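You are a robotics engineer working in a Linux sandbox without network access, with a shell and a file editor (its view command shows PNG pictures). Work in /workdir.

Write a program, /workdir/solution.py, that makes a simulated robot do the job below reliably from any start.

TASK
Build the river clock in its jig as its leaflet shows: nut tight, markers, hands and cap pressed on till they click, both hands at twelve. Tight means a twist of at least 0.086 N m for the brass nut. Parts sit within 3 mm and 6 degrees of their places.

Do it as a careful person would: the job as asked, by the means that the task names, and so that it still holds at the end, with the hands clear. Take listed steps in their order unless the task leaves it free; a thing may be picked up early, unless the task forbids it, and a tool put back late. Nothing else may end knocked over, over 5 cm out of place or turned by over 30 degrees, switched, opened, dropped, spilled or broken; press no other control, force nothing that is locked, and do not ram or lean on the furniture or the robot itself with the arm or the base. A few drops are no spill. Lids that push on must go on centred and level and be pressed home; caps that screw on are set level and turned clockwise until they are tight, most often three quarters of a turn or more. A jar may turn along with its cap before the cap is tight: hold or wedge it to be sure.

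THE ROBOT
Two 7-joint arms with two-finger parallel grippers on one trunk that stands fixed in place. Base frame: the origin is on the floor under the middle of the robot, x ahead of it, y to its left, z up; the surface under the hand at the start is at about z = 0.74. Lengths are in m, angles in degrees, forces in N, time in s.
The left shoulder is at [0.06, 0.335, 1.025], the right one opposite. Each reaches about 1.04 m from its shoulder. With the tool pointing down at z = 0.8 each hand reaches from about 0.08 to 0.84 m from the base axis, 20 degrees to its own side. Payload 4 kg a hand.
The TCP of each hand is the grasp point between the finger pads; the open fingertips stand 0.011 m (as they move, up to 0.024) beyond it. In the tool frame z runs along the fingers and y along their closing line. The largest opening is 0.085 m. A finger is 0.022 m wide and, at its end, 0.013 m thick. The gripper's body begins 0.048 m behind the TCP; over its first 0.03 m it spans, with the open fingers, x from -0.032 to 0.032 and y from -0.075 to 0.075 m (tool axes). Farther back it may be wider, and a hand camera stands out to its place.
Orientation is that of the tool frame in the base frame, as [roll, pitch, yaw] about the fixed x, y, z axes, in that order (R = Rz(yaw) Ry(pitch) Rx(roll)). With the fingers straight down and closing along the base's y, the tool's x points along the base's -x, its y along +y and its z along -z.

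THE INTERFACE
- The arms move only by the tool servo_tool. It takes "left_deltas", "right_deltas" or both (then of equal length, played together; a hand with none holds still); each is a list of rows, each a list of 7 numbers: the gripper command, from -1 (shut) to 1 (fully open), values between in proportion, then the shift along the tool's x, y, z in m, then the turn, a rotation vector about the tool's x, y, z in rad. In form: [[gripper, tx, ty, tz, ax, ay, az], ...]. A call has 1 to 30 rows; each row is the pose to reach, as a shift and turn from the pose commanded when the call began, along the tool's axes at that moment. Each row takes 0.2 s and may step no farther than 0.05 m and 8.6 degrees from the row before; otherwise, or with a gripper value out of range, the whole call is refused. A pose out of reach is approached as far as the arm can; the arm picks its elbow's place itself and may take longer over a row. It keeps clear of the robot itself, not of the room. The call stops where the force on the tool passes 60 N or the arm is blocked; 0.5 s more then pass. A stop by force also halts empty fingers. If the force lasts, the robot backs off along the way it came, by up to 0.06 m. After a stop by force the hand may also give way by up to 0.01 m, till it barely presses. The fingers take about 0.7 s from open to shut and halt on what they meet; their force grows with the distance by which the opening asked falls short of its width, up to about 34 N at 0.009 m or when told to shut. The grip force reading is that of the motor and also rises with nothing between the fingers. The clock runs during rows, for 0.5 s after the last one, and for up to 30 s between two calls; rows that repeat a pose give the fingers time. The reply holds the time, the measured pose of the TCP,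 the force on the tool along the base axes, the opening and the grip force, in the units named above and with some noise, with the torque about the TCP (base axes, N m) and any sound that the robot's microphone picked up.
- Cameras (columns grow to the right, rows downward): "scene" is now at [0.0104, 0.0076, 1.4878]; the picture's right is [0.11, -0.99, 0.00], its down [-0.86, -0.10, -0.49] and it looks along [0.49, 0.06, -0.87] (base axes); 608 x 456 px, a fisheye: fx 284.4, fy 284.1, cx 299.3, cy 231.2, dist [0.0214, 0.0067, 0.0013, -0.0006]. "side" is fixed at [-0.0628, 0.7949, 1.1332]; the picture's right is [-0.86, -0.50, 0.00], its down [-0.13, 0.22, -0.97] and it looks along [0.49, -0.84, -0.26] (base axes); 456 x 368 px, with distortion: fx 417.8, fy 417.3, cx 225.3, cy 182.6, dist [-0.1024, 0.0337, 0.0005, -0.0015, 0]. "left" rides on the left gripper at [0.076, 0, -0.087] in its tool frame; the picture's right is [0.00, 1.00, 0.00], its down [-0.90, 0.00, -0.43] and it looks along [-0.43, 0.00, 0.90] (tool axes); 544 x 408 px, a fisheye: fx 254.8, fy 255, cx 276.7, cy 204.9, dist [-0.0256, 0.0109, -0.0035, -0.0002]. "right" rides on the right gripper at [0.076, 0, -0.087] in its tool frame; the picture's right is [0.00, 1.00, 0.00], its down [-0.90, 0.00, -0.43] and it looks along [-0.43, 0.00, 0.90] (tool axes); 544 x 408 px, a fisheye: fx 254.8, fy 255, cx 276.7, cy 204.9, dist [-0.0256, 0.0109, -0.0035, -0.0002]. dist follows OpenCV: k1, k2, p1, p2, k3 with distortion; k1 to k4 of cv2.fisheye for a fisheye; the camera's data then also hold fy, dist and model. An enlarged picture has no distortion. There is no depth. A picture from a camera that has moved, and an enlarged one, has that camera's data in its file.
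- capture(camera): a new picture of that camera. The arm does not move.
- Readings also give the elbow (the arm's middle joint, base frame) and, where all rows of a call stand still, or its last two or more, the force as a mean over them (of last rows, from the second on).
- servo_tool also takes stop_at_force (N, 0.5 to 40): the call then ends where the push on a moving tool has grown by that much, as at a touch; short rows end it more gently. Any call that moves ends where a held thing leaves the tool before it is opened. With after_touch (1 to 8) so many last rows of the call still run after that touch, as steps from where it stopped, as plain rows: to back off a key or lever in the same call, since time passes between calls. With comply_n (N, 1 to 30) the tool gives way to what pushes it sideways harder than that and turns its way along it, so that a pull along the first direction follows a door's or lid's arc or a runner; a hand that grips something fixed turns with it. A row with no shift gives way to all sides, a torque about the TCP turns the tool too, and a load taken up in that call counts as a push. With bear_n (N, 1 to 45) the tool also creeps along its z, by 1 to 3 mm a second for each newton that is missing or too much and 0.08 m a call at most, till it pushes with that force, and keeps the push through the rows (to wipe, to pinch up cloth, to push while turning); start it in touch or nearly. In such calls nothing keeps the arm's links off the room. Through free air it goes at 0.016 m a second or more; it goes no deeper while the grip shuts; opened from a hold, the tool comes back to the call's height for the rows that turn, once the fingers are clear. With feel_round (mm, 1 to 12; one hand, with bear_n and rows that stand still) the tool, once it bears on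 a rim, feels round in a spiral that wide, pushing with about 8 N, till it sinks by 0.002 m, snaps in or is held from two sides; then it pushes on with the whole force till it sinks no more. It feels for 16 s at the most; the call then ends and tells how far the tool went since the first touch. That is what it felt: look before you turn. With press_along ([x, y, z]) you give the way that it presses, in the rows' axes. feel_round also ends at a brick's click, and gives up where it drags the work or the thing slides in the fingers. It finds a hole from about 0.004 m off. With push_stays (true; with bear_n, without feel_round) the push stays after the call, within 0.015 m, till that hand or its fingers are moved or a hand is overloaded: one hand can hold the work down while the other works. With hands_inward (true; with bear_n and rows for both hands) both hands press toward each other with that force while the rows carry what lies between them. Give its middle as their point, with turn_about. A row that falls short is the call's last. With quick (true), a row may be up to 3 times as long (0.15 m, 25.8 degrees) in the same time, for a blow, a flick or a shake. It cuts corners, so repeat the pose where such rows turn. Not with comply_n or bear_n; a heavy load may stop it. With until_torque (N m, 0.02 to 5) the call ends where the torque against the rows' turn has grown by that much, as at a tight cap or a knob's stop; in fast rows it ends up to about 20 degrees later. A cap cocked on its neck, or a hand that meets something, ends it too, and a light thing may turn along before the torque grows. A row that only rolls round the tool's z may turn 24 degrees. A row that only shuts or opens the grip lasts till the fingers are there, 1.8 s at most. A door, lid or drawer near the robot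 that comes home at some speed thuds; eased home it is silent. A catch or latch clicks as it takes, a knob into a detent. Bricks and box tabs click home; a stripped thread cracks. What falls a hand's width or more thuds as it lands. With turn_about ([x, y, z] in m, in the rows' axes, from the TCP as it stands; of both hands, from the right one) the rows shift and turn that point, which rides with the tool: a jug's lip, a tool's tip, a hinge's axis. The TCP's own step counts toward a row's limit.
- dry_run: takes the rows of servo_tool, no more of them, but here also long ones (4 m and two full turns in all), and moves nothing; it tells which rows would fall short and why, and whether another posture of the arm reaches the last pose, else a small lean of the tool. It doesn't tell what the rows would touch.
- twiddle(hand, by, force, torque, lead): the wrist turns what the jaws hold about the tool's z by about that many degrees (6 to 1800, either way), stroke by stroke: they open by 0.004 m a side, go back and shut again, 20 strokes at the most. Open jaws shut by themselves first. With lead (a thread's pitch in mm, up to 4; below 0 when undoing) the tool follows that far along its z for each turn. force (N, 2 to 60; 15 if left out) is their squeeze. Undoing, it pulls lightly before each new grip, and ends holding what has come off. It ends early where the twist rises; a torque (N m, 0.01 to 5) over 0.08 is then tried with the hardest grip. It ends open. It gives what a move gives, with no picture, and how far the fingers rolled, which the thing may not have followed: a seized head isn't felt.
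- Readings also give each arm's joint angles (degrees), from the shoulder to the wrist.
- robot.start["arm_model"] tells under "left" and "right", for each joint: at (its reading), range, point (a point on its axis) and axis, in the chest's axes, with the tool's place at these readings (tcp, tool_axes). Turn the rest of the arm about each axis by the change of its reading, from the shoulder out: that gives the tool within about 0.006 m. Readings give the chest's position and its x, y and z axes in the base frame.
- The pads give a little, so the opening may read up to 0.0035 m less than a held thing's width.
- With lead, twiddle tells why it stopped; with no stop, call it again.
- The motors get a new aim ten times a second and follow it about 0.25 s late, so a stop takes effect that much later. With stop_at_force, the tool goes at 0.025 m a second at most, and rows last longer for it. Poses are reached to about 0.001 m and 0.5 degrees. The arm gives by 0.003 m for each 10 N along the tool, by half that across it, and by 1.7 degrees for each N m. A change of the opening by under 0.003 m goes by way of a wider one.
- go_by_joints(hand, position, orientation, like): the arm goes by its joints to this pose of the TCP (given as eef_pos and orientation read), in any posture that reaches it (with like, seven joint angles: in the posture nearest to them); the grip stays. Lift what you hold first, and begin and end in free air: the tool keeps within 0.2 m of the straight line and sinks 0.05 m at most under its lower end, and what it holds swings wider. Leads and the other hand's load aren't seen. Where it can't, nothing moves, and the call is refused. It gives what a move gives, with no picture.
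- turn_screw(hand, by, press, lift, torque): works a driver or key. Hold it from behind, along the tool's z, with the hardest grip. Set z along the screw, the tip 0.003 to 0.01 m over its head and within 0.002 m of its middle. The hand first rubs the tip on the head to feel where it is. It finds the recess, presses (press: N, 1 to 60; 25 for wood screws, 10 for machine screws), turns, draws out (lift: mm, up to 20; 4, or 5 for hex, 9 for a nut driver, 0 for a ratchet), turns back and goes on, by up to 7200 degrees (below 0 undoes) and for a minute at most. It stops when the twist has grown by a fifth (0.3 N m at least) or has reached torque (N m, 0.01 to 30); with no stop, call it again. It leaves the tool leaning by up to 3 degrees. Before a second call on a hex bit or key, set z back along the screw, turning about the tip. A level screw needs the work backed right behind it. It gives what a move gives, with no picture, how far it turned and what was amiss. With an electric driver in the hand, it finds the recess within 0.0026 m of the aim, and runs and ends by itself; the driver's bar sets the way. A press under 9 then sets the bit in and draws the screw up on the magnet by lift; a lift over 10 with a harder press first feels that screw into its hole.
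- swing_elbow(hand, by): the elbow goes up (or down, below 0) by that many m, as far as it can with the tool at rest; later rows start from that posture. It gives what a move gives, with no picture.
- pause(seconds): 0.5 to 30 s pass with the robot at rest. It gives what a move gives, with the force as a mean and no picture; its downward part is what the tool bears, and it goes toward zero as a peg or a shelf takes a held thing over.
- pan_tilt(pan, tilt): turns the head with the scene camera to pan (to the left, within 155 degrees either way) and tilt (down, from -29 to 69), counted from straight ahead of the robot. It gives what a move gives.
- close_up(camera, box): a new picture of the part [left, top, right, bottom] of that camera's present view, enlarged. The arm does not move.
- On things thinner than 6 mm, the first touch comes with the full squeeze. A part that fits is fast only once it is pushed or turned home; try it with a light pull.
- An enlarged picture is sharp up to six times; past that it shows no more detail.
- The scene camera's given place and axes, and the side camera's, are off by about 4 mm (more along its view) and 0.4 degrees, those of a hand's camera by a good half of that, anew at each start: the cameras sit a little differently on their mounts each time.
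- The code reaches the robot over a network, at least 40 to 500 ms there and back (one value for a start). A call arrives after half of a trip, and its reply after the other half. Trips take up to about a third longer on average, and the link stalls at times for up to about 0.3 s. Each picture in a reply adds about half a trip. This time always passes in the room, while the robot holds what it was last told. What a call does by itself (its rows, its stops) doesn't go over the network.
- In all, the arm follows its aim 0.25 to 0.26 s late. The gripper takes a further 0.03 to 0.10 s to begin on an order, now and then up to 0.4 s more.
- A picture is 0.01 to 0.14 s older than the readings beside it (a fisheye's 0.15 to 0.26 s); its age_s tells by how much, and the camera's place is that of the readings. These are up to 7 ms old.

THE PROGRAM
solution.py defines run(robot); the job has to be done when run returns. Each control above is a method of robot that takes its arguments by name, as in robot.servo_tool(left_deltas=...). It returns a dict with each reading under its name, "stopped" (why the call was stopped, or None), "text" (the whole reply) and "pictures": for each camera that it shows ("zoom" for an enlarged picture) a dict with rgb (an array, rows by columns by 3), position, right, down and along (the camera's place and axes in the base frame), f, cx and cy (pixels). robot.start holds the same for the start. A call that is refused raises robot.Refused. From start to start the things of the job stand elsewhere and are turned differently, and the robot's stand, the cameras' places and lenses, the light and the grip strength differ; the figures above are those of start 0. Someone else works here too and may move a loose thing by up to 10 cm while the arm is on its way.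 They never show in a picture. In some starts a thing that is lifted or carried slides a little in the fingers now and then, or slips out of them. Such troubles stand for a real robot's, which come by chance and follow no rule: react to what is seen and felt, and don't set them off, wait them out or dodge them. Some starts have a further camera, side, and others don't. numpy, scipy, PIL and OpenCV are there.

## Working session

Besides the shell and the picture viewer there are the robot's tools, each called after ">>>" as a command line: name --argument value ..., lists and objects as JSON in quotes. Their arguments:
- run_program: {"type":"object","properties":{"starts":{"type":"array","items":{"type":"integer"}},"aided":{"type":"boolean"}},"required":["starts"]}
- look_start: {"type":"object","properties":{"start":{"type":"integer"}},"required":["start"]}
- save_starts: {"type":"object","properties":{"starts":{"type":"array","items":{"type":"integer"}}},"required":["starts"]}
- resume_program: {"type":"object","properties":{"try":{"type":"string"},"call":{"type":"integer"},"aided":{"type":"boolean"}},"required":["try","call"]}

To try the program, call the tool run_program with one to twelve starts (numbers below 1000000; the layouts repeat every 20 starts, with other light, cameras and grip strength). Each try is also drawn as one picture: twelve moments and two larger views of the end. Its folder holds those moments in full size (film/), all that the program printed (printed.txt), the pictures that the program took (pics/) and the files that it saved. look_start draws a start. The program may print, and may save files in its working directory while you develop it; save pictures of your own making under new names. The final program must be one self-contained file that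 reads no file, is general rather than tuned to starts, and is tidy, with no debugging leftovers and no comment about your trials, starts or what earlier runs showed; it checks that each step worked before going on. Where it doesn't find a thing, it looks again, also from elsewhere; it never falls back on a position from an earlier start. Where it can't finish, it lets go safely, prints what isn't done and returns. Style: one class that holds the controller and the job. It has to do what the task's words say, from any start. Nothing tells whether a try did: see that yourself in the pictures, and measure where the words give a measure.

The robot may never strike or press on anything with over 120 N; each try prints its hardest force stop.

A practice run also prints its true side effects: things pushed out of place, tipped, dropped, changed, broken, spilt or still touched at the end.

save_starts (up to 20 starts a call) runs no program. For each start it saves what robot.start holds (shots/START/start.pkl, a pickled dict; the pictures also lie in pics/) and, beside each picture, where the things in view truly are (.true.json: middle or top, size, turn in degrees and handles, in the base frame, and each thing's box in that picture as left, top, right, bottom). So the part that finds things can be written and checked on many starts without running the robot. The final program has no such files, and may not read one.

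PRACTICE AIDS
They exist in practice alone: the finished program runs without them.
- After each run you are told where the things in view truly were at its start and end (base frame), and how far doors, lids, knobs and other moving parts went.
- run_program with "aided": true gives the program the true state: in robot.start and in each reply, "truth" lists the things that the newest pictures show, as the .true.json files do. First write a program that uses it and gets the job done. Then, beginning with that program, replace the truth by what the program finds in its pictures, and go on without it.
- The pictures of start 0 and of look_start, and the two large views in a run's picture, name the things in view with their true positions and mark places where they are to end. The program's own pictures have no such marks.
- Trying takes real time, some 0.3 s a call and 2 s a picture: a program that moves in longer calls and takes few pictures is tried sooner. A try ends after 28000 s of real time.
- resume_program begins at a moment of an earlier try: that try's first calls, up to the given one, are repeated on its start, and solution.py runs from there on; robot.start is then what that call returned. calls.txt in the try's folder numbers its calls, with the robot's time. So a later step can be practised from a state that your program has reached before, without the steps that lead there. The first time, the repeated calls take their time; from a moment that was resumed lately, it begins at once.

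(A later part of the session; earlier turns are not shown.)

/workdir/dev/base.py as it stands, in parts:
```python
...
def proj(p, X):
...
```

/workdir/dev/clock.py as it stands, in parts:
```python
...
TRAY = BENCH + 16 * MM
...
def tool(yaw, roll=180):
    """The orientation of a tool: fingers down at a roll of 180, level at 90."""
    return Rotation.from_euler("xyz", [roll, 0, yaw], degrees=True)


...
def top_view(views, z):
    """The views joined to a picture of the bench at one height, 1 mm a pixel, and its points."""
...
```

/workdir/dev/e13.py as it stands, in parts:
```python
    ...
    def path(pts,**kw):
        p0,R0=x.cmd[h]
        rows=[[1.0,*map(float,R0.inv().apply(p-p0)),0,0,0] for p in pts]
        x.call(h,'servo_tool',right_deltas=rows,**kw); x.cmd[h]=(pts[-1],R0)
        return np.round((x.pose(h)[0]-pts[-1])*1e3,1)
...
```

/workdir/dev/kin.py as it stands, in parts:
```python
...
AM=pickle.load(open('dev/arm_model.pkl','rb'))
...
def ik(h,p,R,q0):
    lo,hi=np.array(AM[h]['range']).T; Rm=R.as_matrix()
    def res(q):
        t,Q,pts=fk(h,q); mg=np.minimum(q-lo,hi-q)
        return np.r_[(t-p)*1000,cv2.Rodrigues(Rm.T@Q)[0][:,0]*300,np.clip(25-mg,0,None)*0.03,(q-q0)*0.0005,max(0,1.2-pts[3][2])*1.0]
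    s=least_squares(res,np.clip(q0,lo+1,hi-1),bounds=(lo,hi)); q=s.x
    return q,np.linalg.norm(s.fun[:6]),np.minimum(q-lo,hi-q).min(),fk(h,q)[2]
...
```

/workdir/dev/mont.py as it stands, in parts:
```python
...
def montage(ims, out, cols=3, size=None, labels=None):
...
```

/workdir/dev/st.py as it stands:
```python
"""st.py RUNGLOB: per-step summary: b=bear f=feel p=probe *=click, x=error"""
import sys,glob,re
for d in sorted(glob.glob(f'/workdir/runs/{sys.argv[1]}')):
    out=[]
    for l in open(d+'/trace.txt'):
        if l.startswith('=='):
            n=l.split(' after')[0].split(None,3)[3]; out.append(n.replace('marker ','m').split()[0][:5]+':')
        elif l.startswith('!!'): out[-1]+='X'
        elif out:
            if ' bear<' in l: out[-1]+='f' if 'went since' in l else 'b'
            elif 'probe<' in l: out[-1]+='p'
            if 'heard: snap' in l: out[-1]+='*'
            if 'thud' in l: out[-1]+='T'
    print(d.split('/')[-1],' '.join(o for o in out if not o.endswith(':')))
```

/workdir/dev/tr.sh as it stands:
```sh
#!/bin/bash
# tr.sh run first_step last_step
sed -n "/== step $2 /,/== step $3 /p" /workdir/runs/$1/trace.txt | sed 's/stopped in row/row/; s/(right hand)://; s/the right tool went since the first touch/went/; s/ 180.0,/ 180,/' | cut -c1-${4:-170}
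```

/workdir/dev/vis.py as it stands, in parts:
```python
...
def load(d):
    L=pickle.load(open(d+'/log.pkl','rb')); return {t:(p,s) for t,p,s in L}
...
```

```bash
cd /workdir; for f in runs/0[23]*/trace.txt; do if grep -q "left the tool\|slipped" $f; then echo "### $f"; grep -n -B4 -A1 "^!!.*\(left the tool\|slipped\)" $f | cut -c1-190 | head -24; fi; done | head -150
```

```text
### runs/022_start2/trace.txt
47-43 t121.0 settle<fetch r [553.1 -144.4 777.7] 180.0,0.1,120.0 F[-0.1 -0.5 -1.6] op39.4 right joints allow a turn about the tool's z of: [320.0, -120.0]
48-44 t122.4 grip<take r [553.1 -144.4 778.1] 180.0,0.1,120.0 F[-0.5 0.0 0.7] op27.6 right joints allow a turn about the tool's z of: [320.0, -120.0]
49-45 t124.7 rise<travel r [552.0 -145.4 915.3] 180.0,0.1,120.0 F[0.0 0.3 0.4] op27.6 right joints allow a turn about the tool's z of: [320.0, -120.0]
50-46 t126.8 settle<travel r [469.7 53.6 914.8] 180.2,-0.1,92.1 F[-1.0 1.3 -0.5] op0.0 right joints allow a turn about the tool's z of: [260.0, -160.0] heard: thud stopped in row 7 (right ha
51:!!  rubber washer RuntimeError('the right arm: stopped in row 7 (right hand): the held thing left the tool; the commanded pose is now the measured one')
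52-47 t129.5 park<surveys r [452.3 -272.0 1043.3] 180.0,-0.1,90.3 F[0.0 0.1 0.7] op0.0 right joints allow a turn about the tool's z of: [270.0, -100.0]
### runs/024_start3/trace.txt
61-54 t124.8 grip<take l [422.3 509.2 803.7] 95.2,0.0,9.5 F[-0.6 1.1 5.4] op18.8 [-63.2, 80.3, -11.6, 69.5, -37.0, 102.2, 62.8]
62-55 t126.5 fetch_dial<set_dial l [423.2 510.0 815.2] 90.6,0.0,9.9 F[1.1 -0.4 -2.8] op17.8 [-63.9, 82.4, -12.8, 67.7, -38.1, 105.8, 61.8]
63-56 t128.4 rise<set_dial l [421.6 509.9 899.8] 90.3,0.0,9.9 F[-0.5 0.2 -3.7] op17.8 [-65.1, 72.4, -14.4, 74.2, -39.9, 107.7, 58.1]
64-57 t130.5 settle<set_dial l [427.6 267.3 898.6] 89.8,-0.1,32.8 F[0.4 -0.4 -0.2] op0.0 stopped in row 8 (left hand): the held thing left the tool;  the measured one [-65.1, 71.3, -25.1, 13
65:!!  dial RuntimeError('the left arm: stopped in row 8 (left hand): the held thing left the tool; the commanded pose is now the measured one')
66-    FIT#19 fit_dial<spot_dial score 0.36 at [409.2 426.5 808.0] yaw 0.0 d [0.2 6.9 0.0] 0.0
### runs/029_start10/trace.txt
104-    FIT#32 see<fetch score 0.45 at [682.4 -154.0 756.0] yaw 0.0 d [0.4 -0.5 0.0] 0.0
105-91 t194.2 settle<fetch r [683.3 -154.4 777.2] 180.2,-0.2,120.0 F[-0.3 0.4 0.3] op30.1
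106-92 t195.2 grip<take r [683.1 -154.5 777.2] 180.2,-0.2,120.0 F[-1.0 -0.2 0.4] op17.5
107-93 t197.7 rise<travel r [683.0 -157.5 916.3] 179.6,-0.2,120.1 F[0.5 0.3 0.5] op0.0 stopped in row 8 (right hand): the held thing left the tool;  the measured one
108:!!  nut RuntimeError('the right arm: stopped in row 8 (right hand): the held thing left the tool; the commanded pose is now the measured one')
109-94 t199.9 park<surveys r [450.0 -271.1 1037.3] 179.7,-0.1,90.0 F[0.1 -0.3 0.7] op0.0
### runs/033_start1/trace.txt
176-187 t533.6 settle<fetch r [395.2 -57.6 780.7] 179.9,0.0,90.1 F[0.1 0.9 -0.3] op26.7
177-188 t534.6 grip<take r [395.3 -57.5 780.7] 179.9,-0.1,90.1 F[0.2 0.2 0.0] op15.9
178-189 t535.9 rise<bring r [396.1 -57.7 804.3] 180.0,-0.1,90.1 F[-0.4 -0.7 -0.4] op15.9
179-191 t539.0 settle<bring r [396.1 -20.1 900.7] 180.0,-0.1,90.2 F[-0.7 0.7 -0.6] op0.0 stopped in row 9 (right hand): the held thing left the tool;  the measured one
180:!!  marker 6 RuntimeError('the right arm: stopped in row 9 (right hand): the held thing left the tool; the commanded pose is now the measured one')
181-192 t540.3 rise<park r [395.6 -20.5 915.5] 179.9,-0.1,90.1 F[0.8 0.8 0.4] op0.0
```

```bash
cd /workdir; python3 - <<'E'
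import pickle,numpy as np
d=pickle.load(open('runs/034_start4/drops.pkl','rb'))
print(d.keys())
for k,v in d.items():
    print(k,type(v),len(v))
    if isinstance(v,list) and v: 
        x=v[0]; print('   ',type(x), list(x.keys()) if isinstance(x,dict) else x)
E
```

```text
dict_keys(['first', 'before', 'after', 'truth', 'hand'])
first <class 'list'> 3
    <class 'dict'> ['rgb', 'f', 'centre', 'axes', 'origin']
before <class 'list'> 3
    <class 'dict'> ['rgb', 'f', 'centre', 'axes', 'origin']
after <class 'list'> 3
    <class 'dict'> ['rgb', 'f', 'centre', 'axes', 'origin']
truth <class 'list'> 16
    <class 'dict'> ['name', 'centre', 'size', 'yaw', 'tilt', 'foot_top_z']
hand <class 'list'> 4
    <class 'dict'> ['rgb', 'f', 'centre', 'axes', 'origin', 'tcp', 'in_tool']
```

```bash
cd /workdir; cat dev/mont.py; python3 - <<'E'
import pickle,numpy as np,cv2,sys
sys.path.insert(0,'dev')
from clock import *
d=pickle.load(open('runs/034_start4/drops.pkl','rb'))
for t in d['truth']: print(t)
V=lambda k:[SimpleNamespace(**v) for v in d[k]]
print(d['after'][0]['rgb'].shape, d['after'][0]['f'], d['hand'][0]['rgb'].shape)
a,_=top_view(V('after'),TRAY); b,_=top_view(V('before'),TRAY)
im=np.concatenate([b[::-1,::-1],a[::-1,::-1]],0).clip(0,255).astype('u1')
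cv2.imwrite('/tmp/m.png',im[...,::-1])
E
```

```text
import sys, pickle, numpy as np, cv2
def montage(ims, out, cols=3, size=None, labels=None):
    ims=[np.ascontiguousarray(i) for i in ims]
    if size: ims=[cv2.resize(i,(size,int(size*i.shape[0]/i.shape[1])),interpolation=cv2.INTER_AREA) for i in ims]
    H=max(i.shape[0] for i in ims); W=max(i.shape[1] for i in ims)
    rows=(len(ims)+cols-1)//cols
    M=np.zeros((rows*H,cols*W,3),np.uint8)
    for k,i in enumerate(ims):
        y,x=k//cols*H,k%cols*W
        M[y:y+i.shape[0],x:x+i.shape[1]]=i if i.ndim==3 else i[...,None]
        if labels: cv2.putText(M,str(labels[k]),(x+3,y+14),0,0.5,(255,255,0),1)
    cv2.imwrite(out,M[...,::-1])
if __name__=='__main__':
    log=pickle.load(open(sys.argv[1],'rb'))
    sel=[(i,t,p) for i,(t,p,_) in enumerate(log) if any(t.startswith(s) for s in sys.argv[2].split(','))]
    montage([p['rgb'] for _,t,p in sel],'/tmp/m.png',int(sys.argv[3]) if len(sys.argv)>3 else 3,int(sys.argv[4]) if len(sys.argv)>4 else None,[f'{i} {t}' for i,t,p in sel])
{'name': 'clock movement', 'centre': [0.465, 0.07, 0.821], 'size': [0.056, 0.056, 0.064], 'yaw': -90.0, 'tilt': 0, 'foot_top_z': [0.789, 0.853]}
{'name': 'river dial', 'centre': [0.477, 0.175, 0.791], 'size': [0.18, 0.169, 0.018], 'yaw': -70.0, 'tilt': 29, 'foot_top_z': [0.729, 0.853]}
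{'name': 'rubber washer', 'centre': [0.465, 0.07, 0.806], 'size': [0.028, 0.028, 0.003], 'yaw': -115.0, 'tilt': 0, 'foot_top_z': [0.805, 0.808]}
{'name': 'steel washer', 'centre': [0.549, -0.104, 0.757], 'size': [0.023, 0.023, 0.002], 'yaw': -85.0, 'tilt': 0, 'foot_top_z': [0.756, 0.758]}
{'name': 'brass hour marker', 'centre': [0.414, 0.066, 0.765], 'size': [0.016, 0.016, 0.017], 'yaw': -125.0, 'tilt': 72, 'foot_top_z': [0.753, 0.777]}
{'name': 'maple hour marker', 'centre': [0.479, -0.08, 0.745], 'size': [0.012, 0.012, 0.017], 'yaw': 146.0, 'tilt': 74, 'foot_top_z': [0.736, 0.755]}
{'name': 'maple hour marker', 'centre': [0.395, -0.046, 0.749], 'size': [0.012, 0.012, 0.017], 'yaw': -60.0, 'tilt': 180, 'foot_top_z': [0.74, 0.757]}
{'name': 'brass hour marker', 'centre': [0.366, -0.148, 0.76], 'size': [0.016, 0.016, 0.017], 'yaw': -40.0, 'tilt': 65, 'foot_top_z': [0.748, 0.773]}
{'name': 'maple hour marker', 'centre': [0.364, -0.19, 0.763], 'size': [0.012, 0.012, 0.017], 'yaw': -104.0, 'tilt': 0, 'foot_top_z': [0.754, 0.771]}
{'name': 'maple hour marker', 'centre': [0.379, 0.073, 0.767], 'size': [0.012, 0.012, 0.017], 'yaw': 31.0, 'tilt': 180, 'foot_top_z': [0.758, 0.775]}
{'name': 'brass hour marker', 'centre': [0.417, -0.049, 0.747], 'size': [0.016, 0.016, 0.017], 'yaw': -132.0, 'tilt': 73, 'foot_top_z': [0.736, 0.759]}
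{'name': 'maple hour marker', 'centre': [0.455, -0.041, 0.746], 'size': [0.012, 0.012, 0.017], 'yaw': -74.0, 'tilt': 90, 'foot_top_z': [0.738, 0.754]}
{'name': 'maple hour marker', 'centre': [0.406, -0.047, 0.748], 'size': [0.012, 0.012, 0.017], 'yaw': -122.0, 'tilt': 42, 'foot_top_z': [0.737, 0.759]}
{'name': 'brass hour marker', 'centre': [0.441, -0.091, 0.747], 'size': [0.016, 0.016, 0.017], 'yaw': -102.0, 'tilt': 71, 'foot_top_z': [0.735, 0.759]}
{'name': 'maple hour marker', 'centre': [0.395, 0.014, 0.763], 'size': [0.012, 0.012, 0.017], 'yaw': -13.0, 'tilt': 74, 'foot_top_z': [0.755, 0.772]}
{'name': 'maple hour marker', 'centre': [0.449, -0.066, 0.75], 'size': [0.012, 0.012, 0.017], 'yaw': -60.0, 'tilt': 139, 'foot_top_z': [0.738, 0.762]}
(608, 608, 3) 1110.9 (544, 544, 3)
```

View /tmp/m.png

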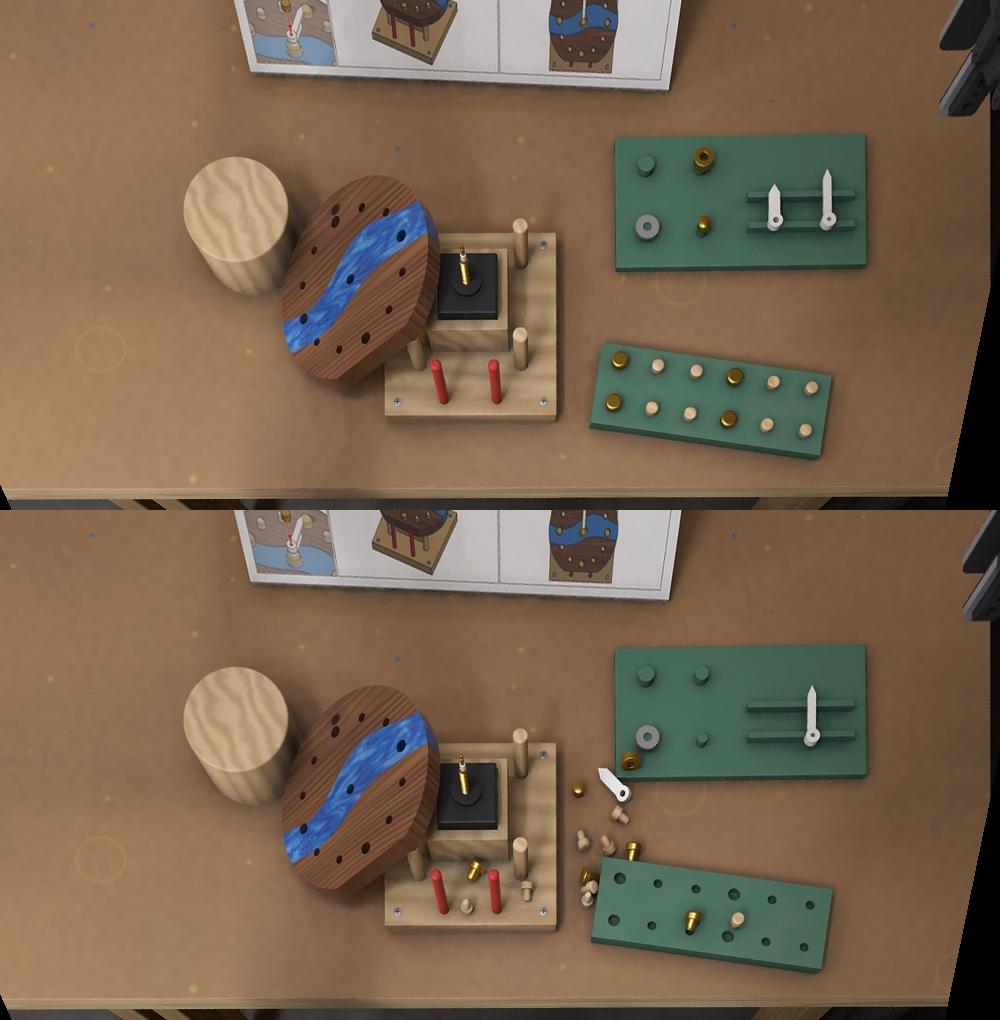

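```bash
cd /workdir; ls; ls shots | head -50; ls dev; sed -n 1,60p dev/kin.py; python3 - <<'E'
import json,glob
f=sorted(glob.glob('/workdir/shots/0/pics/*'));print(f)
E
```

```text
__pycache__
dev
pics
runs
shots
solution.py
start0
0
1
10
11
12
13
14
15
16
17
18
19
2
3
4
5
6
7
8
9
an3.py
an5.py
arm_model.pkl
ba0.py
base.py
bias.py
clock.py
clock_v1.py
e1.py
e10.py
e11.py
e12.py
e13.py
e14.py
e15.py
e2.py
e3.py
e4.py
e5.py
e6.py
e7.py
e8.py
e9.py
ed.py
kin.py
meas.py
mk.py
mont.py
ov.py
st.py
tr.sh
vis.py
wrap.py
import sys,pickle,json,glob; sys.path.insert(0,'dev')
from base import *
import cv2
from scipy.optimize import least_squares
AM=pickle.load(open('dev/arm_model.pkl','rb'))
def fk(h,q):
    m=AM[h]; R=np.eye(3); t=np.array([0,0,1.026]); pts=[]
    for a,p,dq in zip(m['axis'],m['point'],np.radians(np.array(q)-m['at'])):
        p=np.array(p); pts.append(R@p+t); Q=cv2.Rodrigues(np.array(a)/np.linalg.norm(a)*dq)[0]; t=t+R@(p-Q@p); R=R@Q
    return R@m['tcp']+t, R@np.array(m['tool_axes']).T, np.array(pts)
def ik(h,p,R,q0):
    lo,hi=np.array(AM[h]['range']).T; Rm=R.as_matrix()
    def res(q):
        t,Q,pts=fk(h,q); mg=np.minimum(q-lo,hi-q)
        return np.r_[(t-p)*1000,cv2.Rodrigues(Rm.T@Q)[0][:,0]*300,np.clip(25-mg,0,None)*0.03,(q-q0)*0.0005,max(0,1.2-pts[3][2])*1.0]
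    s=least_squares(res,np.clip(q0,lo+1,hi-1),bounds=(lo,hi)); q=s.x
    return q,np.linalg.norm(s.fun[:6]),np.minimum(q-lo,hi-q).min(),fk(h,q)[2]
def truth(i):
    th={}
    for f in glob.glob(f'shots/{i}/pics/*.true.json'):
        for t in json.load(open(f))['things']: th.setdefault(t['name'],t)
    return th
if __name__=='__main__':
    print(fk('left',[-81.4,109.3,-87.6,107.9,20.7,63.8,176.2])[:2])
    for i in range(20):
        p=pickle.load(open(f'shots/{i}/start.pkl','rb'))['pictures']['scene']
        g=np.arange(-.2,.2,.002); X_,Y=np.meshgrid(g,g,indexing='ij'); W=np.stack([.45+X_,.05+Y,0*X_+.80],-1); uv=proj(p,W).astype('f4')
        im=cv2.remap(p['rgb'],uv[...,0],uv[...,1],1).astype('f4'); m=((im[...,0]>2.2*im[...,1])&(im[...,0]>60)).astype('u1')
        n,l,s,c=cv2.connectedComponentsWithStats(m); k=np.argsort(-s[1:,4])[:2]+1; c=c[k]*.002-.2+[.05,.45]; c=c[np.argsort(c[:,0])][:,::-1]
        v=c[1]-c[0]; a=np.degrees(np.arctan2(-v[0],v[1])); J=c.mean(0)+rz(a).apply([.091,0,0])[:2]
        t=truth(i)['river dial']; dy=t['yaw']+90; C=np.array(t['centre'])-rz(dy).apply([.0055,0,0])
        d=C[:2]-J
        print(i,np.round(J,3),round(a),round(np.linalg.norm(v),3),'dial',np.round(C[:2],3),dy,'dist',np.linalg.norm(d).round(3),'az',round(np.degrees(np.arctan2(d[1],d[0]))-a))
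    def far(az,tilt=0):
        u,R=side(az,tilt); return u,R*rz(180)
    q0=np.array([-20,70,-30,110,-90,90,30.])
    for C,azs,tl in (([.465,.071,.817],(70,90,115),0),([.556,.268,.799],(90,120,150),7),([.416,.421,.799],(45,60,80),7),([.58,.38,.799],(65,90),7)):
        for az in azs:
            u,R=far(az,tl)
            for q00 in (q0,q0*[1,1,1,1,-1,-1,1]):
                q,e,m,pts=ik('left',np.array(C)+u*.085,R,q00); print(C,az,q.round(),round(e,1),round(m),pts[3].round(2),pts[5].round(2))
['/workdir/shots/0/pics/000_left.json', '/workdir/shots/0/pics/000_left.png', '/workdir/shots/0/pics/000_left.true.json', '/workdir/shots/0/pics/000_right.json', '/workdir/shots/0/pics/000_right.png', '/workdir/shots/0/pics/000_right.true.json', '/workdir/shots/0/pics/000_scene.json', '/workdir/shots/0/pics/000_scene.png', '/workdir/shots/0/pics/000_scene.true.json', '/workdir/shots/0/pics/000_side.json', '/workdir/shots/0/pics/000_side.png', '/workdir/shots/0/pics/000_side.true.json']
```

```bash
cd /workdir; cat > /tmp/lay.py <<'E'
import sys,pickle,glob; sys.path.insert(0,'dev')
from base import *
import cv2
from mont import montage
ims=[];acc=0
x,y=np.meshgrid(np.arange(.80,.25,-.003),np.arange(.58,-.50,-.003),indexing='ij')
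for i in range(20):
    p=pickle.load(open(f'shots/{i}/start.pkl','rb'))['pictures']['scene']
    uv=proj(p,np.stack([x,y,0*x+.75],-1)).astype('f4')
    im=cv2.remap(p['rgb'],uv[...,0],uv[...,1],1)
    for gx in np.arange(.3,.8,.1): im[int(round((.8-gx)/.003)),::4]=255
    for gy in np.arange(-.4,.6,.1): im[::4,int(round((.58-gy)/.003))]=255
    ims.append(im)
montage(ims,'/tmp/m.png',4,None,list(range(20)))
E
python3 /tmp/lay.py
```

```text
(no output)
```

View /tmp/m.png

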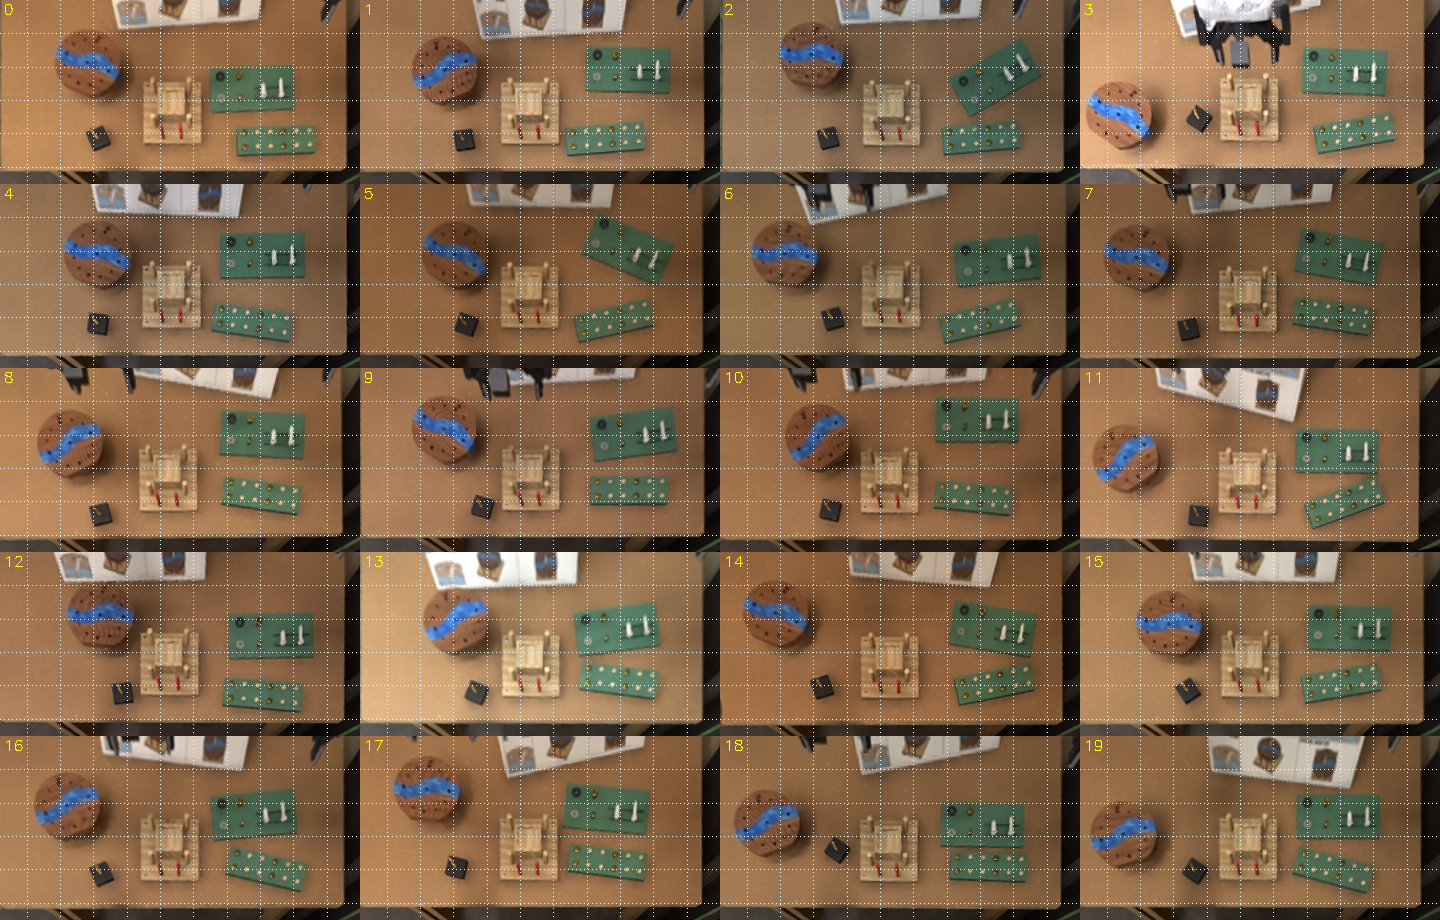

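```bash
cd /workdir; cat > /tmp/k.py <<'E'
import sys; sys.path.insert(0,'dev')
from kin import *
from clock import tool, Rotation, toward
np.set_printoptions(suppress=True,linewidth=200)
print(AM['right']['range'])
q0=np.array([8.0,38.7,-26.4,100,-3.5,40.0,56.9])
for P in ([.40,.28,.745],[.44,.28,.745],[.465,.035,.835],[.76,-.22,.745]):
  for yaw in (-30,0,20,40,60,90):
    q=q0; out=[]
    for lean in (-40,-15,0,30,60):
        R=tool(yaw)*Rotation.from_euler('y',lean,degrees=True)
        p=np.array(P)-R.apply([0,0,.024])
        q,e,m,pts=ik('right',p,R,q); out.append(f'{lean}:e{e:.0f} m{m:.0f}')
    print(P,yaw,' '.join(out),q.round(),'elb',pts[3].round(2),'wr',pts[5].round(2),'z',R.apply([0,0,1]).round(2))
E
python3 /tmp/k.py
```

```text
[[-175.0, 175.0], [-126.0, 126.0], [-175.0, 175.0], [2.0, 145.0], [-175.0, 175.0], [-117.0, 117.0], [-175.0, 175.0]]
[0.4, 0.28, 0.745] -30 -40:e0 m15 -15:e0 m33 0:e0 m35 30:e0 m22 60:e23 m0 [  86.   98.  137.    2.  -82.  104. -109.] elb [0.11 0.08 0.96] wr [0.14 0.39 0.92] z [ 0.75 -0.43 -0.5 ]
[0.4, 0.28, 0.745] 0 -40:e64 m0 -15:e7 m0 0:e0 m21 30:e0 m37 60:e0 m28 [114.  98.  85.  67. -39.  49. -73.] elb [-0.1   0.05  0.96] wr [0.11 0.28 0.91] z [ 0.87 -0.   -0.5 ]
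[0.4, 0.28, 0.745] 20 -40:e100 m0 -15:e22 m0 0:e0 m22 30:e0 m40 60:e0 m27 [121.  99.  84.  91. -81.  25. -21.] elb [-0.14  0.03  0.95] wr [0.13 0.18 0.91] z [ 0.81  0.3  -0.5 ]
[0.4, 0.28, 0.745] 40 -40:e125 m0 -15:e32 m0 0:e0 m14 30:e0 m31 60:e0 m24 [ 119.  102.   84.  107. -145.   39.   50.] elb [-0.13  0.03  0.93] wr [0.18 0.09 0.91] z [ 0.66  0.56 -0.5 ]
[0.4, 0.28, 0.745] 60 -40:e134 m0 -15:e36 m0 0:e0 m22 30:e0 m50 60:e0 m12 [ 105.   91.   71.  113. -163.   64.   96.] elb [-0.04  0.08  1.01] wr [0.26 0.03 0.91] z [ 0.43  0.75 -0.5 ]
[0.4, 0.28, 0.745] 90 -40:e116 m0 -15:e29 m0 0:e0 m22 30:e0 m48 60:e0 m26 [  61.   67.   27.  100. -129.   67.  149.] elb [0.25 0.01 1.19] wr [ 0.4  -0.01  0.91] z [ 0.    0.87 -0.5 ]
[0.44, 0.28, 0.745] -30 -40:e15 m0 -15:e0 m16 0:e0 m23 30:e0 m10 60:e27 m0 [  83.   98.  137.    2.  -81.  101. -107.] elb [0.13 0.08 0.96] wr [0.18 0.39 0.92] z [ 0.75 -0.43 -0.5 ]
[0.44, 0.28, 0.745] 0 -40:e84 m0 -15:e24 m0 0:e0 m17 30:e0 m27 60:e0 m15 [109. 111. 110.  65. -68.  61. -59.] elb [-0.05  0.05  0.87] wr [0.15 0.28 0.91] z [ 0.87 -0.   -0.5 ]
[0.44, 0.28, 0.745] 20 -40:e119 m0 -15:e38 m0 0:e0 m16 30:e0 m24 60:e0 m24 [116. 102.  87.  90. -90.  28. -14.] elb [-0.11  0.04  0.93] wr [0.17 0.18 0.91] z [ 0.81  0.3  -0.5 ]
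[0.44, 0.28, 0.745] 40 -40:e141 m0 -15:e47 m0 0:e0 m12 30:e0 m23 60:e0 m24 [ 113.  102.   84.  104. -148.   41.   54.] elb [-0.09  0.05  0.93] wr [0.22 0.09 0.91] z [ 0.66  0.56 -0.5 ]
[0.44, 0.28, 0.745] 60 -40:e148 m0 -15:e50 m0 0:e0 m13 30:e0 m22 60:e0 m13 [  96.   84.   63.  109. -162.   62.  108.] elb [0.03 0.09 1.06] wr [0.3  0.03 0.91] z [ 0.43  0.75 -0.5 ]
[0.44, 0.28, 0.745] 90 -40:e127 m0 -15:e42 m0 0:e0 m14 30:e0 m25 60:e0 m33 [  71.   78.   53.   95. -136.   84.  129.] elb [0.2  0.06 1.11] wr [ 0.44 -0.01  0.91] z [ 0.    0.87 -0.5 ]
[0.465, 0.035, 0.835] -30 -40:e0 m27 -15:e0 m47 0:e0 m58 30:e0 m55 60:e0 m52 [  95.   62.   39.   89.   31.   53. -123.] elb [0.03 0.04 1.22] wr [0.22 0.18 1.  ] z [ 0.75 -0.43 -0.5 ]
[0.465, 0.035, 0.835] 0 -40:e0 m1 -15:e0 m35 0:e0 m52 30:e0 m39 60:e0 m13 [  58.   50.  -20.  118.  103.   71. -162.] elb [ 0.23 -0.06  1.3 ] wr [0.18 0.04 1.  ] z [ 0.87 -0.   -0.5 ]
[0.465, 0.035, 0.835] 20 -40:e25 m0 -15:e0 m35 0:e0 m59 30:e0 m31 60:e0 m11 [  28.   62.  -50.  134.  133.   92. -151.] elb [ 0.39 -0.16  1.23] wr [ 0.19 -0.06  1.  ] z [ 0.81  0.3  -0.5 ]
[0.465, 0.035, 0.835] 40 -40:e35 m0 -15:e0 m32 0:e0 m55 30:e0 m28 60:e0 m4 [   3.   73.  -63.  141.  158.   85. -122.] elb [ 0.46 -0.32  1.16] wr [ 0.24 -0.15  1.  ] z [ 0.66  0.56 -0.5 ]
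[0.465, 0.035, 0.835] 60 -40:e28 m0 -15:e0 m35 0:e0 m59 30:e0 m30 60:e0 m8 [  5.  50. -25. 137.  26. -53.  22.] elb [ 0.38 -0.31  1.3 ] wr [ 0.32 -0.22  1.  ] z [ 0.43  0.75 -0.5 ]
[0.465, 0.035, 0.835] 90 -40:e0 m8 -15:e0 m42 0:e0 m60 30:e0 m42 60:e0 m20 [-14.  57. -36. 113. -76.  31. 155.] elb [ 0.4  -0.42  1.26] wr [ 0.46 -0.25  1.  ] z [ 0.    0.87 -0.5 ]
[0.76, -0.22, 0.745] -30 -40:e111 m0 -15:e31 m0 0:e0 m17 30:e0 m30 60:e0 m24 [ 68. 102.  87.  91. -89.  28. -15.] elb [0.22 0.05 0.93] wr [ 0.51 -0.08  0.91] z [ 0.75 -0.43 -0.5 ]
[0.76, -0.22, 0.745] 0 -40:e139 m0 -15:e42 m0 0:e0 m21 30:e0 m45 60:e0 m17 [  60.  102.   82.  110. -158.   55.   71.] elb [0.27 0.02 0.94] wr [ 0.47 -0.22  0.91] z [ 0.87 -0.   -0.5 ]
[0.76, -0.22, 0.745] 20 -40:e138 m0 -15:e42 m0 0:e0 m20 30:e0 m50 60:e0 m21 [  24.   68.   33.  108. -154.   62.  144.] elb [ 0.42 -0.18  1.18] wr [ 0.49 -0.32  0.91] z [ 0.81  0.3  -0.5 ]
[0.76, -0.22, 0.745] 40 -40:e121 m0 -15:e35 m0 0:e0 m22 30:e0 m47 60:e0 m28 [   8.   67.   27.   97. -126.   67.  147.] elb [ 0.45 -0.28  1.18] wr [ 0.54 -0.41  0.91] z [ 0.66  0.56 -0.5 ]
[0.76, -0.22, 0.745] 60 -40:e90 m0 -15:e22 m0 0:e0 m21 30:e0 m34 60:e0 m37 [   2.   73.   31.   77. -105.   78.  138.] elb [ 0.46 -0.32  1.14] wr [ 0.62 -0.47  0.91] z [ 0.43  0.75 -0.5 ]
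[0.76, -0.22, 0.745] 90 -40:e26 m0 -15:e0 m16 0:e0 m30 30:e0 m33 60:e0 m10 [-14.  94.   6.  12. -63.  95. 111.] elb [ 0.47 -0.44  1.  ] wr [ 0.76 -0.51  0.91] z [ 0.    0.87 -0.5 ]
```

```bash
cd /workdir; grep -rh -A6 "dry_run" runs/*/printed.txt | head -20; grep -n "dry_run" dev/*.py | head -5; python3 - <<'E'
import pickle,numpy as np,cv2,sys
sys.path.insert(0,'dev')
from clock import *
from mont import montage
d=pickle.load(open('runs/034_start4/drops.pkl','rb'))
for v in d['hand']: print(v['origin'],v['f'])
montage([v['rgb'] for v in d['hand']],'/tmp/m.png',2)
E
```

```text
dev/e6.py:20:        r=robot.dry_run(left_deltas=[[1.0,*map(float,R0.inv().apply(C+u*0.13+[0,0,0.08]-p0)),*map(float,(R0.inv()*R).as_rotvec())]]); print(sgn,R.as_matrix()[:,0],r['text'])
dev/wrap.py:29:        if 't' in reply and control != 'dry_run' and (_sys._getframe(1).f_code.co_name != 'anchor' or reply['stopped']):
[ 0.4028625  -0.19978125  1.09323125] 282.9
[ 0.60243696 -0.19973125  1.09378566] 284.3
[0.60398696 0.04796875 1.09373566] 282.9
[0.40328696 0.05009424 1.09311976] 281.6
```

View /tmp/m.png

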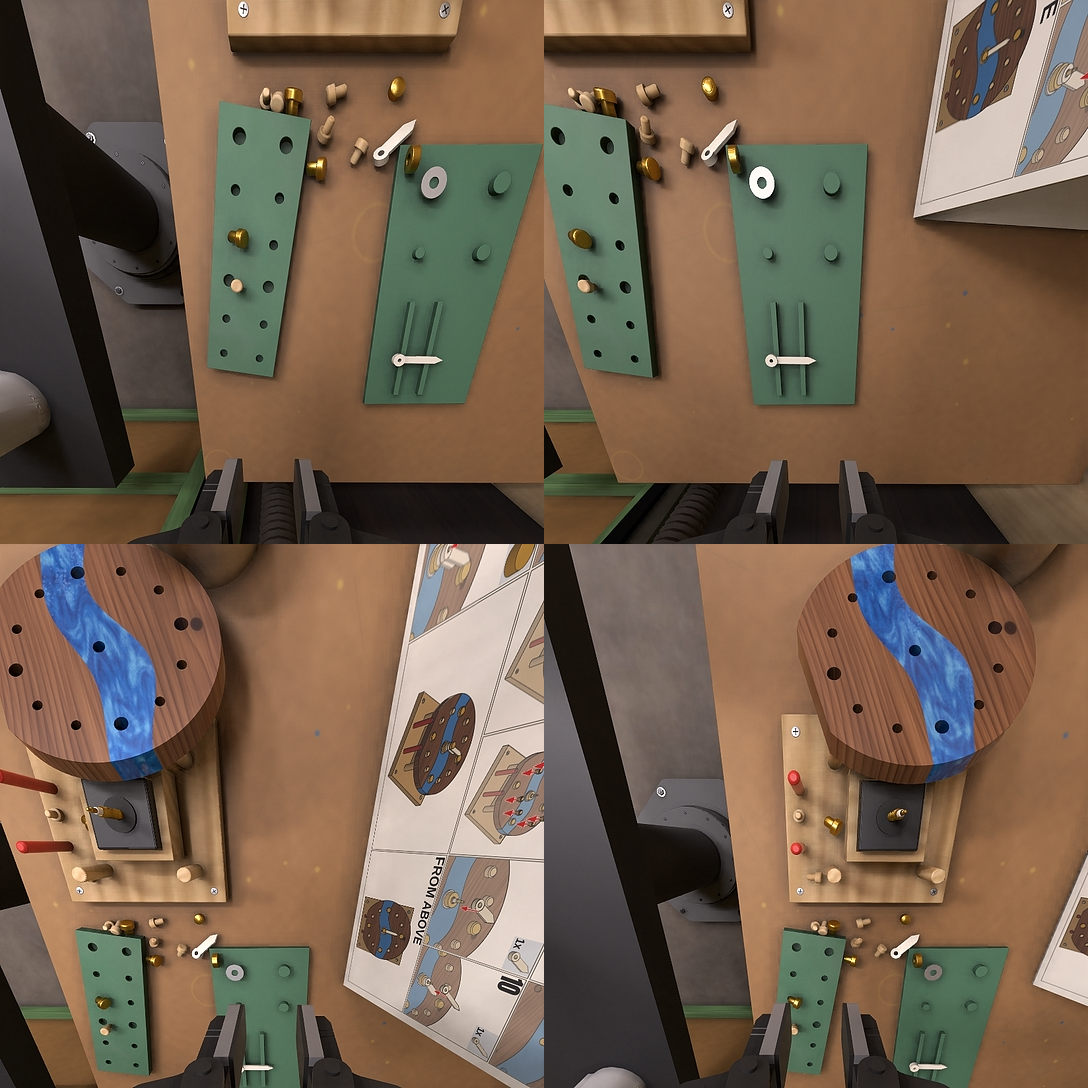

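```bash
cd /workdir; cat dev/ov.py; cat dev/ed.py; python3 dev/ov.py '033_start5' '(nut|cap|hour|minute|marker (12|1) |steel).*(fetch|offer|confirm)' 6 250; grep -h "FIT.* check_dial" runs/03[0-3]*/trace.txt | awk '{print $4,$8,$10}' | tr '\n' ';'
```

```text
"""ov.py run pattern [cols] [size]: montage of the fit overlays"""
import sys,pickle,re,cv2,numpy as np,glob
sys.path.insert(0,'/workdir/dev')
from mont import montage
sel=[]
for d in sorted(glob.glob(f'/workdir/runs/{sys.argv[1]}')):
    sel+=[(d.split('start')[-1]+':'+n,b) for n,b in pickle.load(open(d+'/dev.pkl','rb'))['ov'] if re.search(sys.argv[2],n)]
print(len(sel))
montage([cv2.imdecode(np.frombuffer(b,'u1'),1)[...,::-1] for _,b in sel],'/tmp/m.png',int(sys.argv[3]) if len(sys.argv)>3 else 5,int(sys.argv[4]) if len(sys.argv)>4 else None,[n for n,_ in sel])
class Ed:
    def __init__(s,f='/workdir/dev/clock.py'): s.f=f; s.s=open(f).read()
    def rep(s,a,b,n=1):
        assert s.s.count(a)==n,(a,s.s.count(a)); s.s=s.s.replace(a,b)
    def span(s,a,b,new):
        i=s.s.index(a); j=s.s.index(b,i); s.s=s.s[:i]+new+s.s[j:]
    def save(s): compile(s.s,s.f,'exec'); open(s.f,'w').write(s.s)
19
0.40 826.5] 0.9;0.41 826.8] 1.5;0.37 826.7] -0.2;0.42 826.2] 1.2;0.42 826.5] 0.4;0.35 826.2] -4.2;0.39 826.2] 0.6;0.39 826.2] 1.7;0.34 825.8] 0.5;0.40 826.0] 1.1;0.41 826.0] 1.7;0.36 825.5] 1.6;0.41 825.2] 0.8;0.41 825.5] 2.5;0.37 825.5] 0.4;
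```

View /tmp/m.png

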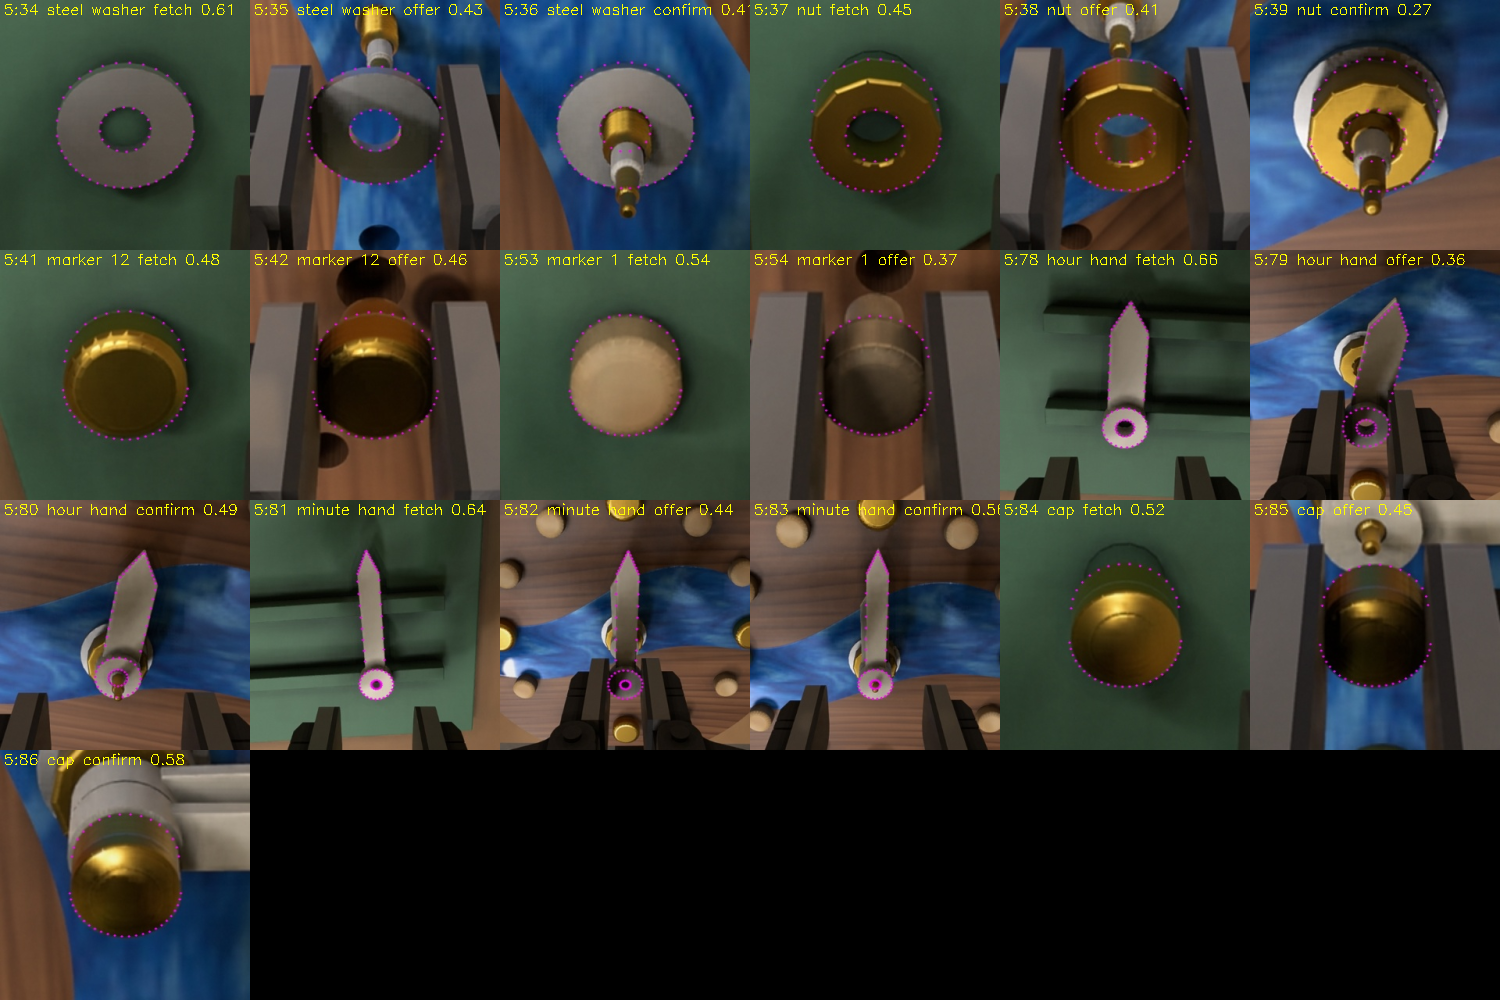

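```bash
cd /workdir; for s in 3 5; do dev/tr.sh 033_start$s 7 8 330 | grep -v "FIT\|fetch\|take\|bring" | head -24; done; python3 dev/st.py '033*' | cut -c1-400 | head -40
```

```text
== step 7 nut after call 107
108 t208.8 rise<travel r [464.1 71.4 915.4] 180.1,-0.3,89.8 F[1.1 0.1 -0.7] op43.4
110 t213.3 settle<travel r [609.0 -177.6 811.5] 180.1,-0.2,119.7 F[0.3 -0.3 0.0] op29.9
121 t229.7 lower<set_nut r [463.4 72.7 881.3] 180,-0.1,130.0 F[-0.3 0.2 -0.9] op18.3
122 t233.2 bear<lower r [462.3 72.5 862.3] 180,-0.2,130.0 F[0.5 0.0 0.3] op18.3
124 t237.5 bear<lower r [464.0 71.8 856.0] 180,-0.1,130.0 F[-0.4 -1.4 5.1] op18.3
126 t243.0 set_nut<traced r [465.2 69.9 855.6] 179.9,-0.4,-10.0 F[2.7 -1.7 2.8] op17.3
128 t244.7 grip<set_nut r [464.1 69.4 854.8] 180.1,0.0,-10.1 F[0.2 0.7 0.0] op26.6
129 t245.8 shift<set_nut r [463.8 69.6 860.2] 180.1,0.0,-10.1 F[-0.7 -0.2 0.3] op26.6
130 t303.1 set_nut<traced r [464.9 70.5 857.9] 180.5,0.3,-10.5 F[-0.5 -0.3 -0.2] op27.4 fingers rolled: 720.0 strokes: 6
131 t361.6 set_nut<traced r [465.3 69.8 858.6] 181.0,0.6,-10.9 F[0.7 -0.5 0.2] op27.2 fingers rolled: 720.0 strokes: 6
132 t399.7 set_nut<traced r [466.6 70.7 860.0] 181.6,-0.6,39.5 F[0.4 0.4 -0.4] op5.4 fingers rolled: 310.0 strokes: 3 stopped: the grip shut on nothing
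133 t443.0 set_nut<traced r [465.3 70.1 859.6] 180.4,2.1,-58.7 F[-0.1 0.4 -0.1] op12.9 fingers rolled: 239.0 strokes: 5 stopped: it turns too hard, or the strokes slip, at about 0.10 N m
134 t501.1 set_nut<traced r [465.2 69.3 860.8] 181.2,0.5,5.4 F[1.0 0.7 -0.3] op12.9 fingers rolled: 270.0 strokes: 8 stopped: it turns too hard, or the strokes slip, at about 0.09 N m
135 t543.1 set_nut<traced r [465.5 68.0 861.9] 179.4,1.5,-88.3 F[0.2 -0.3 0.0] op12.9 fingers rolled: 234.0 strokes: 5 stopped: it turns too hard, or the strokes slip, at about 0.10 N m
!!  nut RuntimeError("it doesn't come tight")
136 t544.7 rise<park r [465.5 67.4 916.5] 179.5,1.5,-88.3 F[-0.1 0.2 -0.3] op12.9
138 t551.1 park<surveys r [452.0 -256.2 1036.0] 180,0.1,83.1 F[0.1 0.3 -0.1] op12.9
139 t551.8 park<surveys r [451.2 -270.3 1040.2] 180.1,0.0,90.0 F[0.4 -0.1 -0.1] op12.9
143 t555.4 settle<travel r [400.1 -375.4 1054.8] 180.1,0.1,90.0 F[0.0 -0.2 -0.8] op12.9
145 t558.0 settle<travel r [551.6 -375.5 1055.6] 180.1,0.0,90.0 F[-0.4 -0.5 -0.4] op12.9
147 t561.0 settle<travel r [550.3 -156.0 1056.3] 180.1,0.1,90.0 F[0.2 0.6 1.1] op12.9
149 t563.7 settle<travel r [400.3 -156.2 1055.3] 180.1,0.1,90.0 F[-0.3 -1.0 -0.1] op12.9
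!!  nut RuntimeError("it isn't to be seen")
== step 7 nut after call 121
122 t262.0 rise<travel r [465.4 71.6 913.8] 180,-0.1,90.3 F[-0.4 0.3 -0.1] op43.6
124 t267.3 settle<travel r [648.8 -201.9 810.2] 180.1,-0.2,119.9 F[0.4 -0.2 0.3] op29.5
133 t284.4 lower<set_nut r [463.2 72.8 879.7] 180,0.1,130.0 F[-0.6 -0.2 -0.6] op18.8
134 t288.2 bear<lower r [463.5 72.3 860.2] 180,0.0,130.0 F[0.3 0.5 -0.3] op18.8
136 t293.2 bear<lower r [464.1 71.1 856.9] 179.9,0.1,130.0 F[-0.6 -1.4 3.7] op18.8
138 t311.7 bear<set_nut r [464.2 69.2 853.9] 179.3,0.8,129.9 F[6.6 -1.2 5.0] op17.7 went: [-0.0008, -0.002, -0.0009]
140 t317.7 set_nut<traced r [464.9 70.0 854.6] 180.1,0.1,-10.0 F[0.2 0.4 2.7] op17.7
142 t320.0 grip<set_nut r [465.0 70.0 853.1] 180.1,0.1,-10.0 F[-0.9 -0.1 -0.5] op26.8
143 t321.5 shift<set_nut r [465.0 71.2 859.5] 180.2,0.1,-10.0 F[0.1 0.4 -0.1] op26.8
144 t378.4 set_nut<traced r [464.5 70.0 858.4] 180.2,0.3,-10.1 F[-0.5 0.8 -0.2] op27.5 fingers rolled: 720.0 strokes: 6
145 t435.8 set_nut<traced r [463.7 69.2 856.3] 180.3,0.8,-10.4 F[0.7 0.5 -0.7] op27.5 fingers rolled: 720.0 strokes: 6
146 t489.1 set_nut<traced r [463.3 69.6 855.8] 180.6,1.2,-4.4 F[-0.2 0.4 -0.6] op27.5 fingers rolled: 561.0 strokes: 6 stopped: the twist at the wrist rose to the torque asked for
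147 t490.8 rise<confirm r [464.5 70.8 883.5] 180.6,1.2,-4.3 F[-0.5 0.2 -0.1] op27.5
149 t493.9 settle<confirm r [464.2 70.6 888.1] 180.5,1.2,-4.4 F[-0.4 -1.0 0.8] op38.6
== step 8 dial check after call 150
033_start1 movem:b rubbe:bbb steel:bb nut:bbf m12:bbf* m3:bbf* m6:Xbbf* m9:XX m1:bb* m2:b* m4:b* m5:b* m7:bbf* m8:bb* m10:b* m11:bb* hour:b* minut:b* cap:bbf*
033_start2 movem:bb movem:XX
033_start3 movem:b rubbe:bbf steel:bb nut:bbXX m12:b* m3:b* m6:b* m9:b* m1:b* m2:bbf* m4:bb* m5:bb* m7:bb* m8:b* m10:b* m11:bbf* hour:bbf* minut:bb* cap:bbff*
033_start4 movem:bbf rubbe:bbb steel:bb nut:bb m12:b* m3:b* m6:bb* m9:bbf* m1:b* m2:bb* m4:b* m5:bbf* m7:bb* m8:bbf* m10:bb* m11:bbf* hour:b* minut:b* cap:bbff*
033_start5 movem:b rubbe:bbbf steel:bb nut:bbf m12:bb* m3:bb* m6:bb* m9:bbf* m1:b* m2:bb* m4:b* m5:bb* m7:b* m8:b* m10:b* m11:bbf* hour:b* minut:b* cap:b*
033_start6 movem:b rubbe:bb steel:bbf nut:bb m12:bb* m3:b* m6:bbf* m9:bbb* m1:bb* m2:bb* m4:b* m5:b* m7:b* m8:b* m10:b* m11:bbf* hour:bbf* minut:b* cap:b*
```

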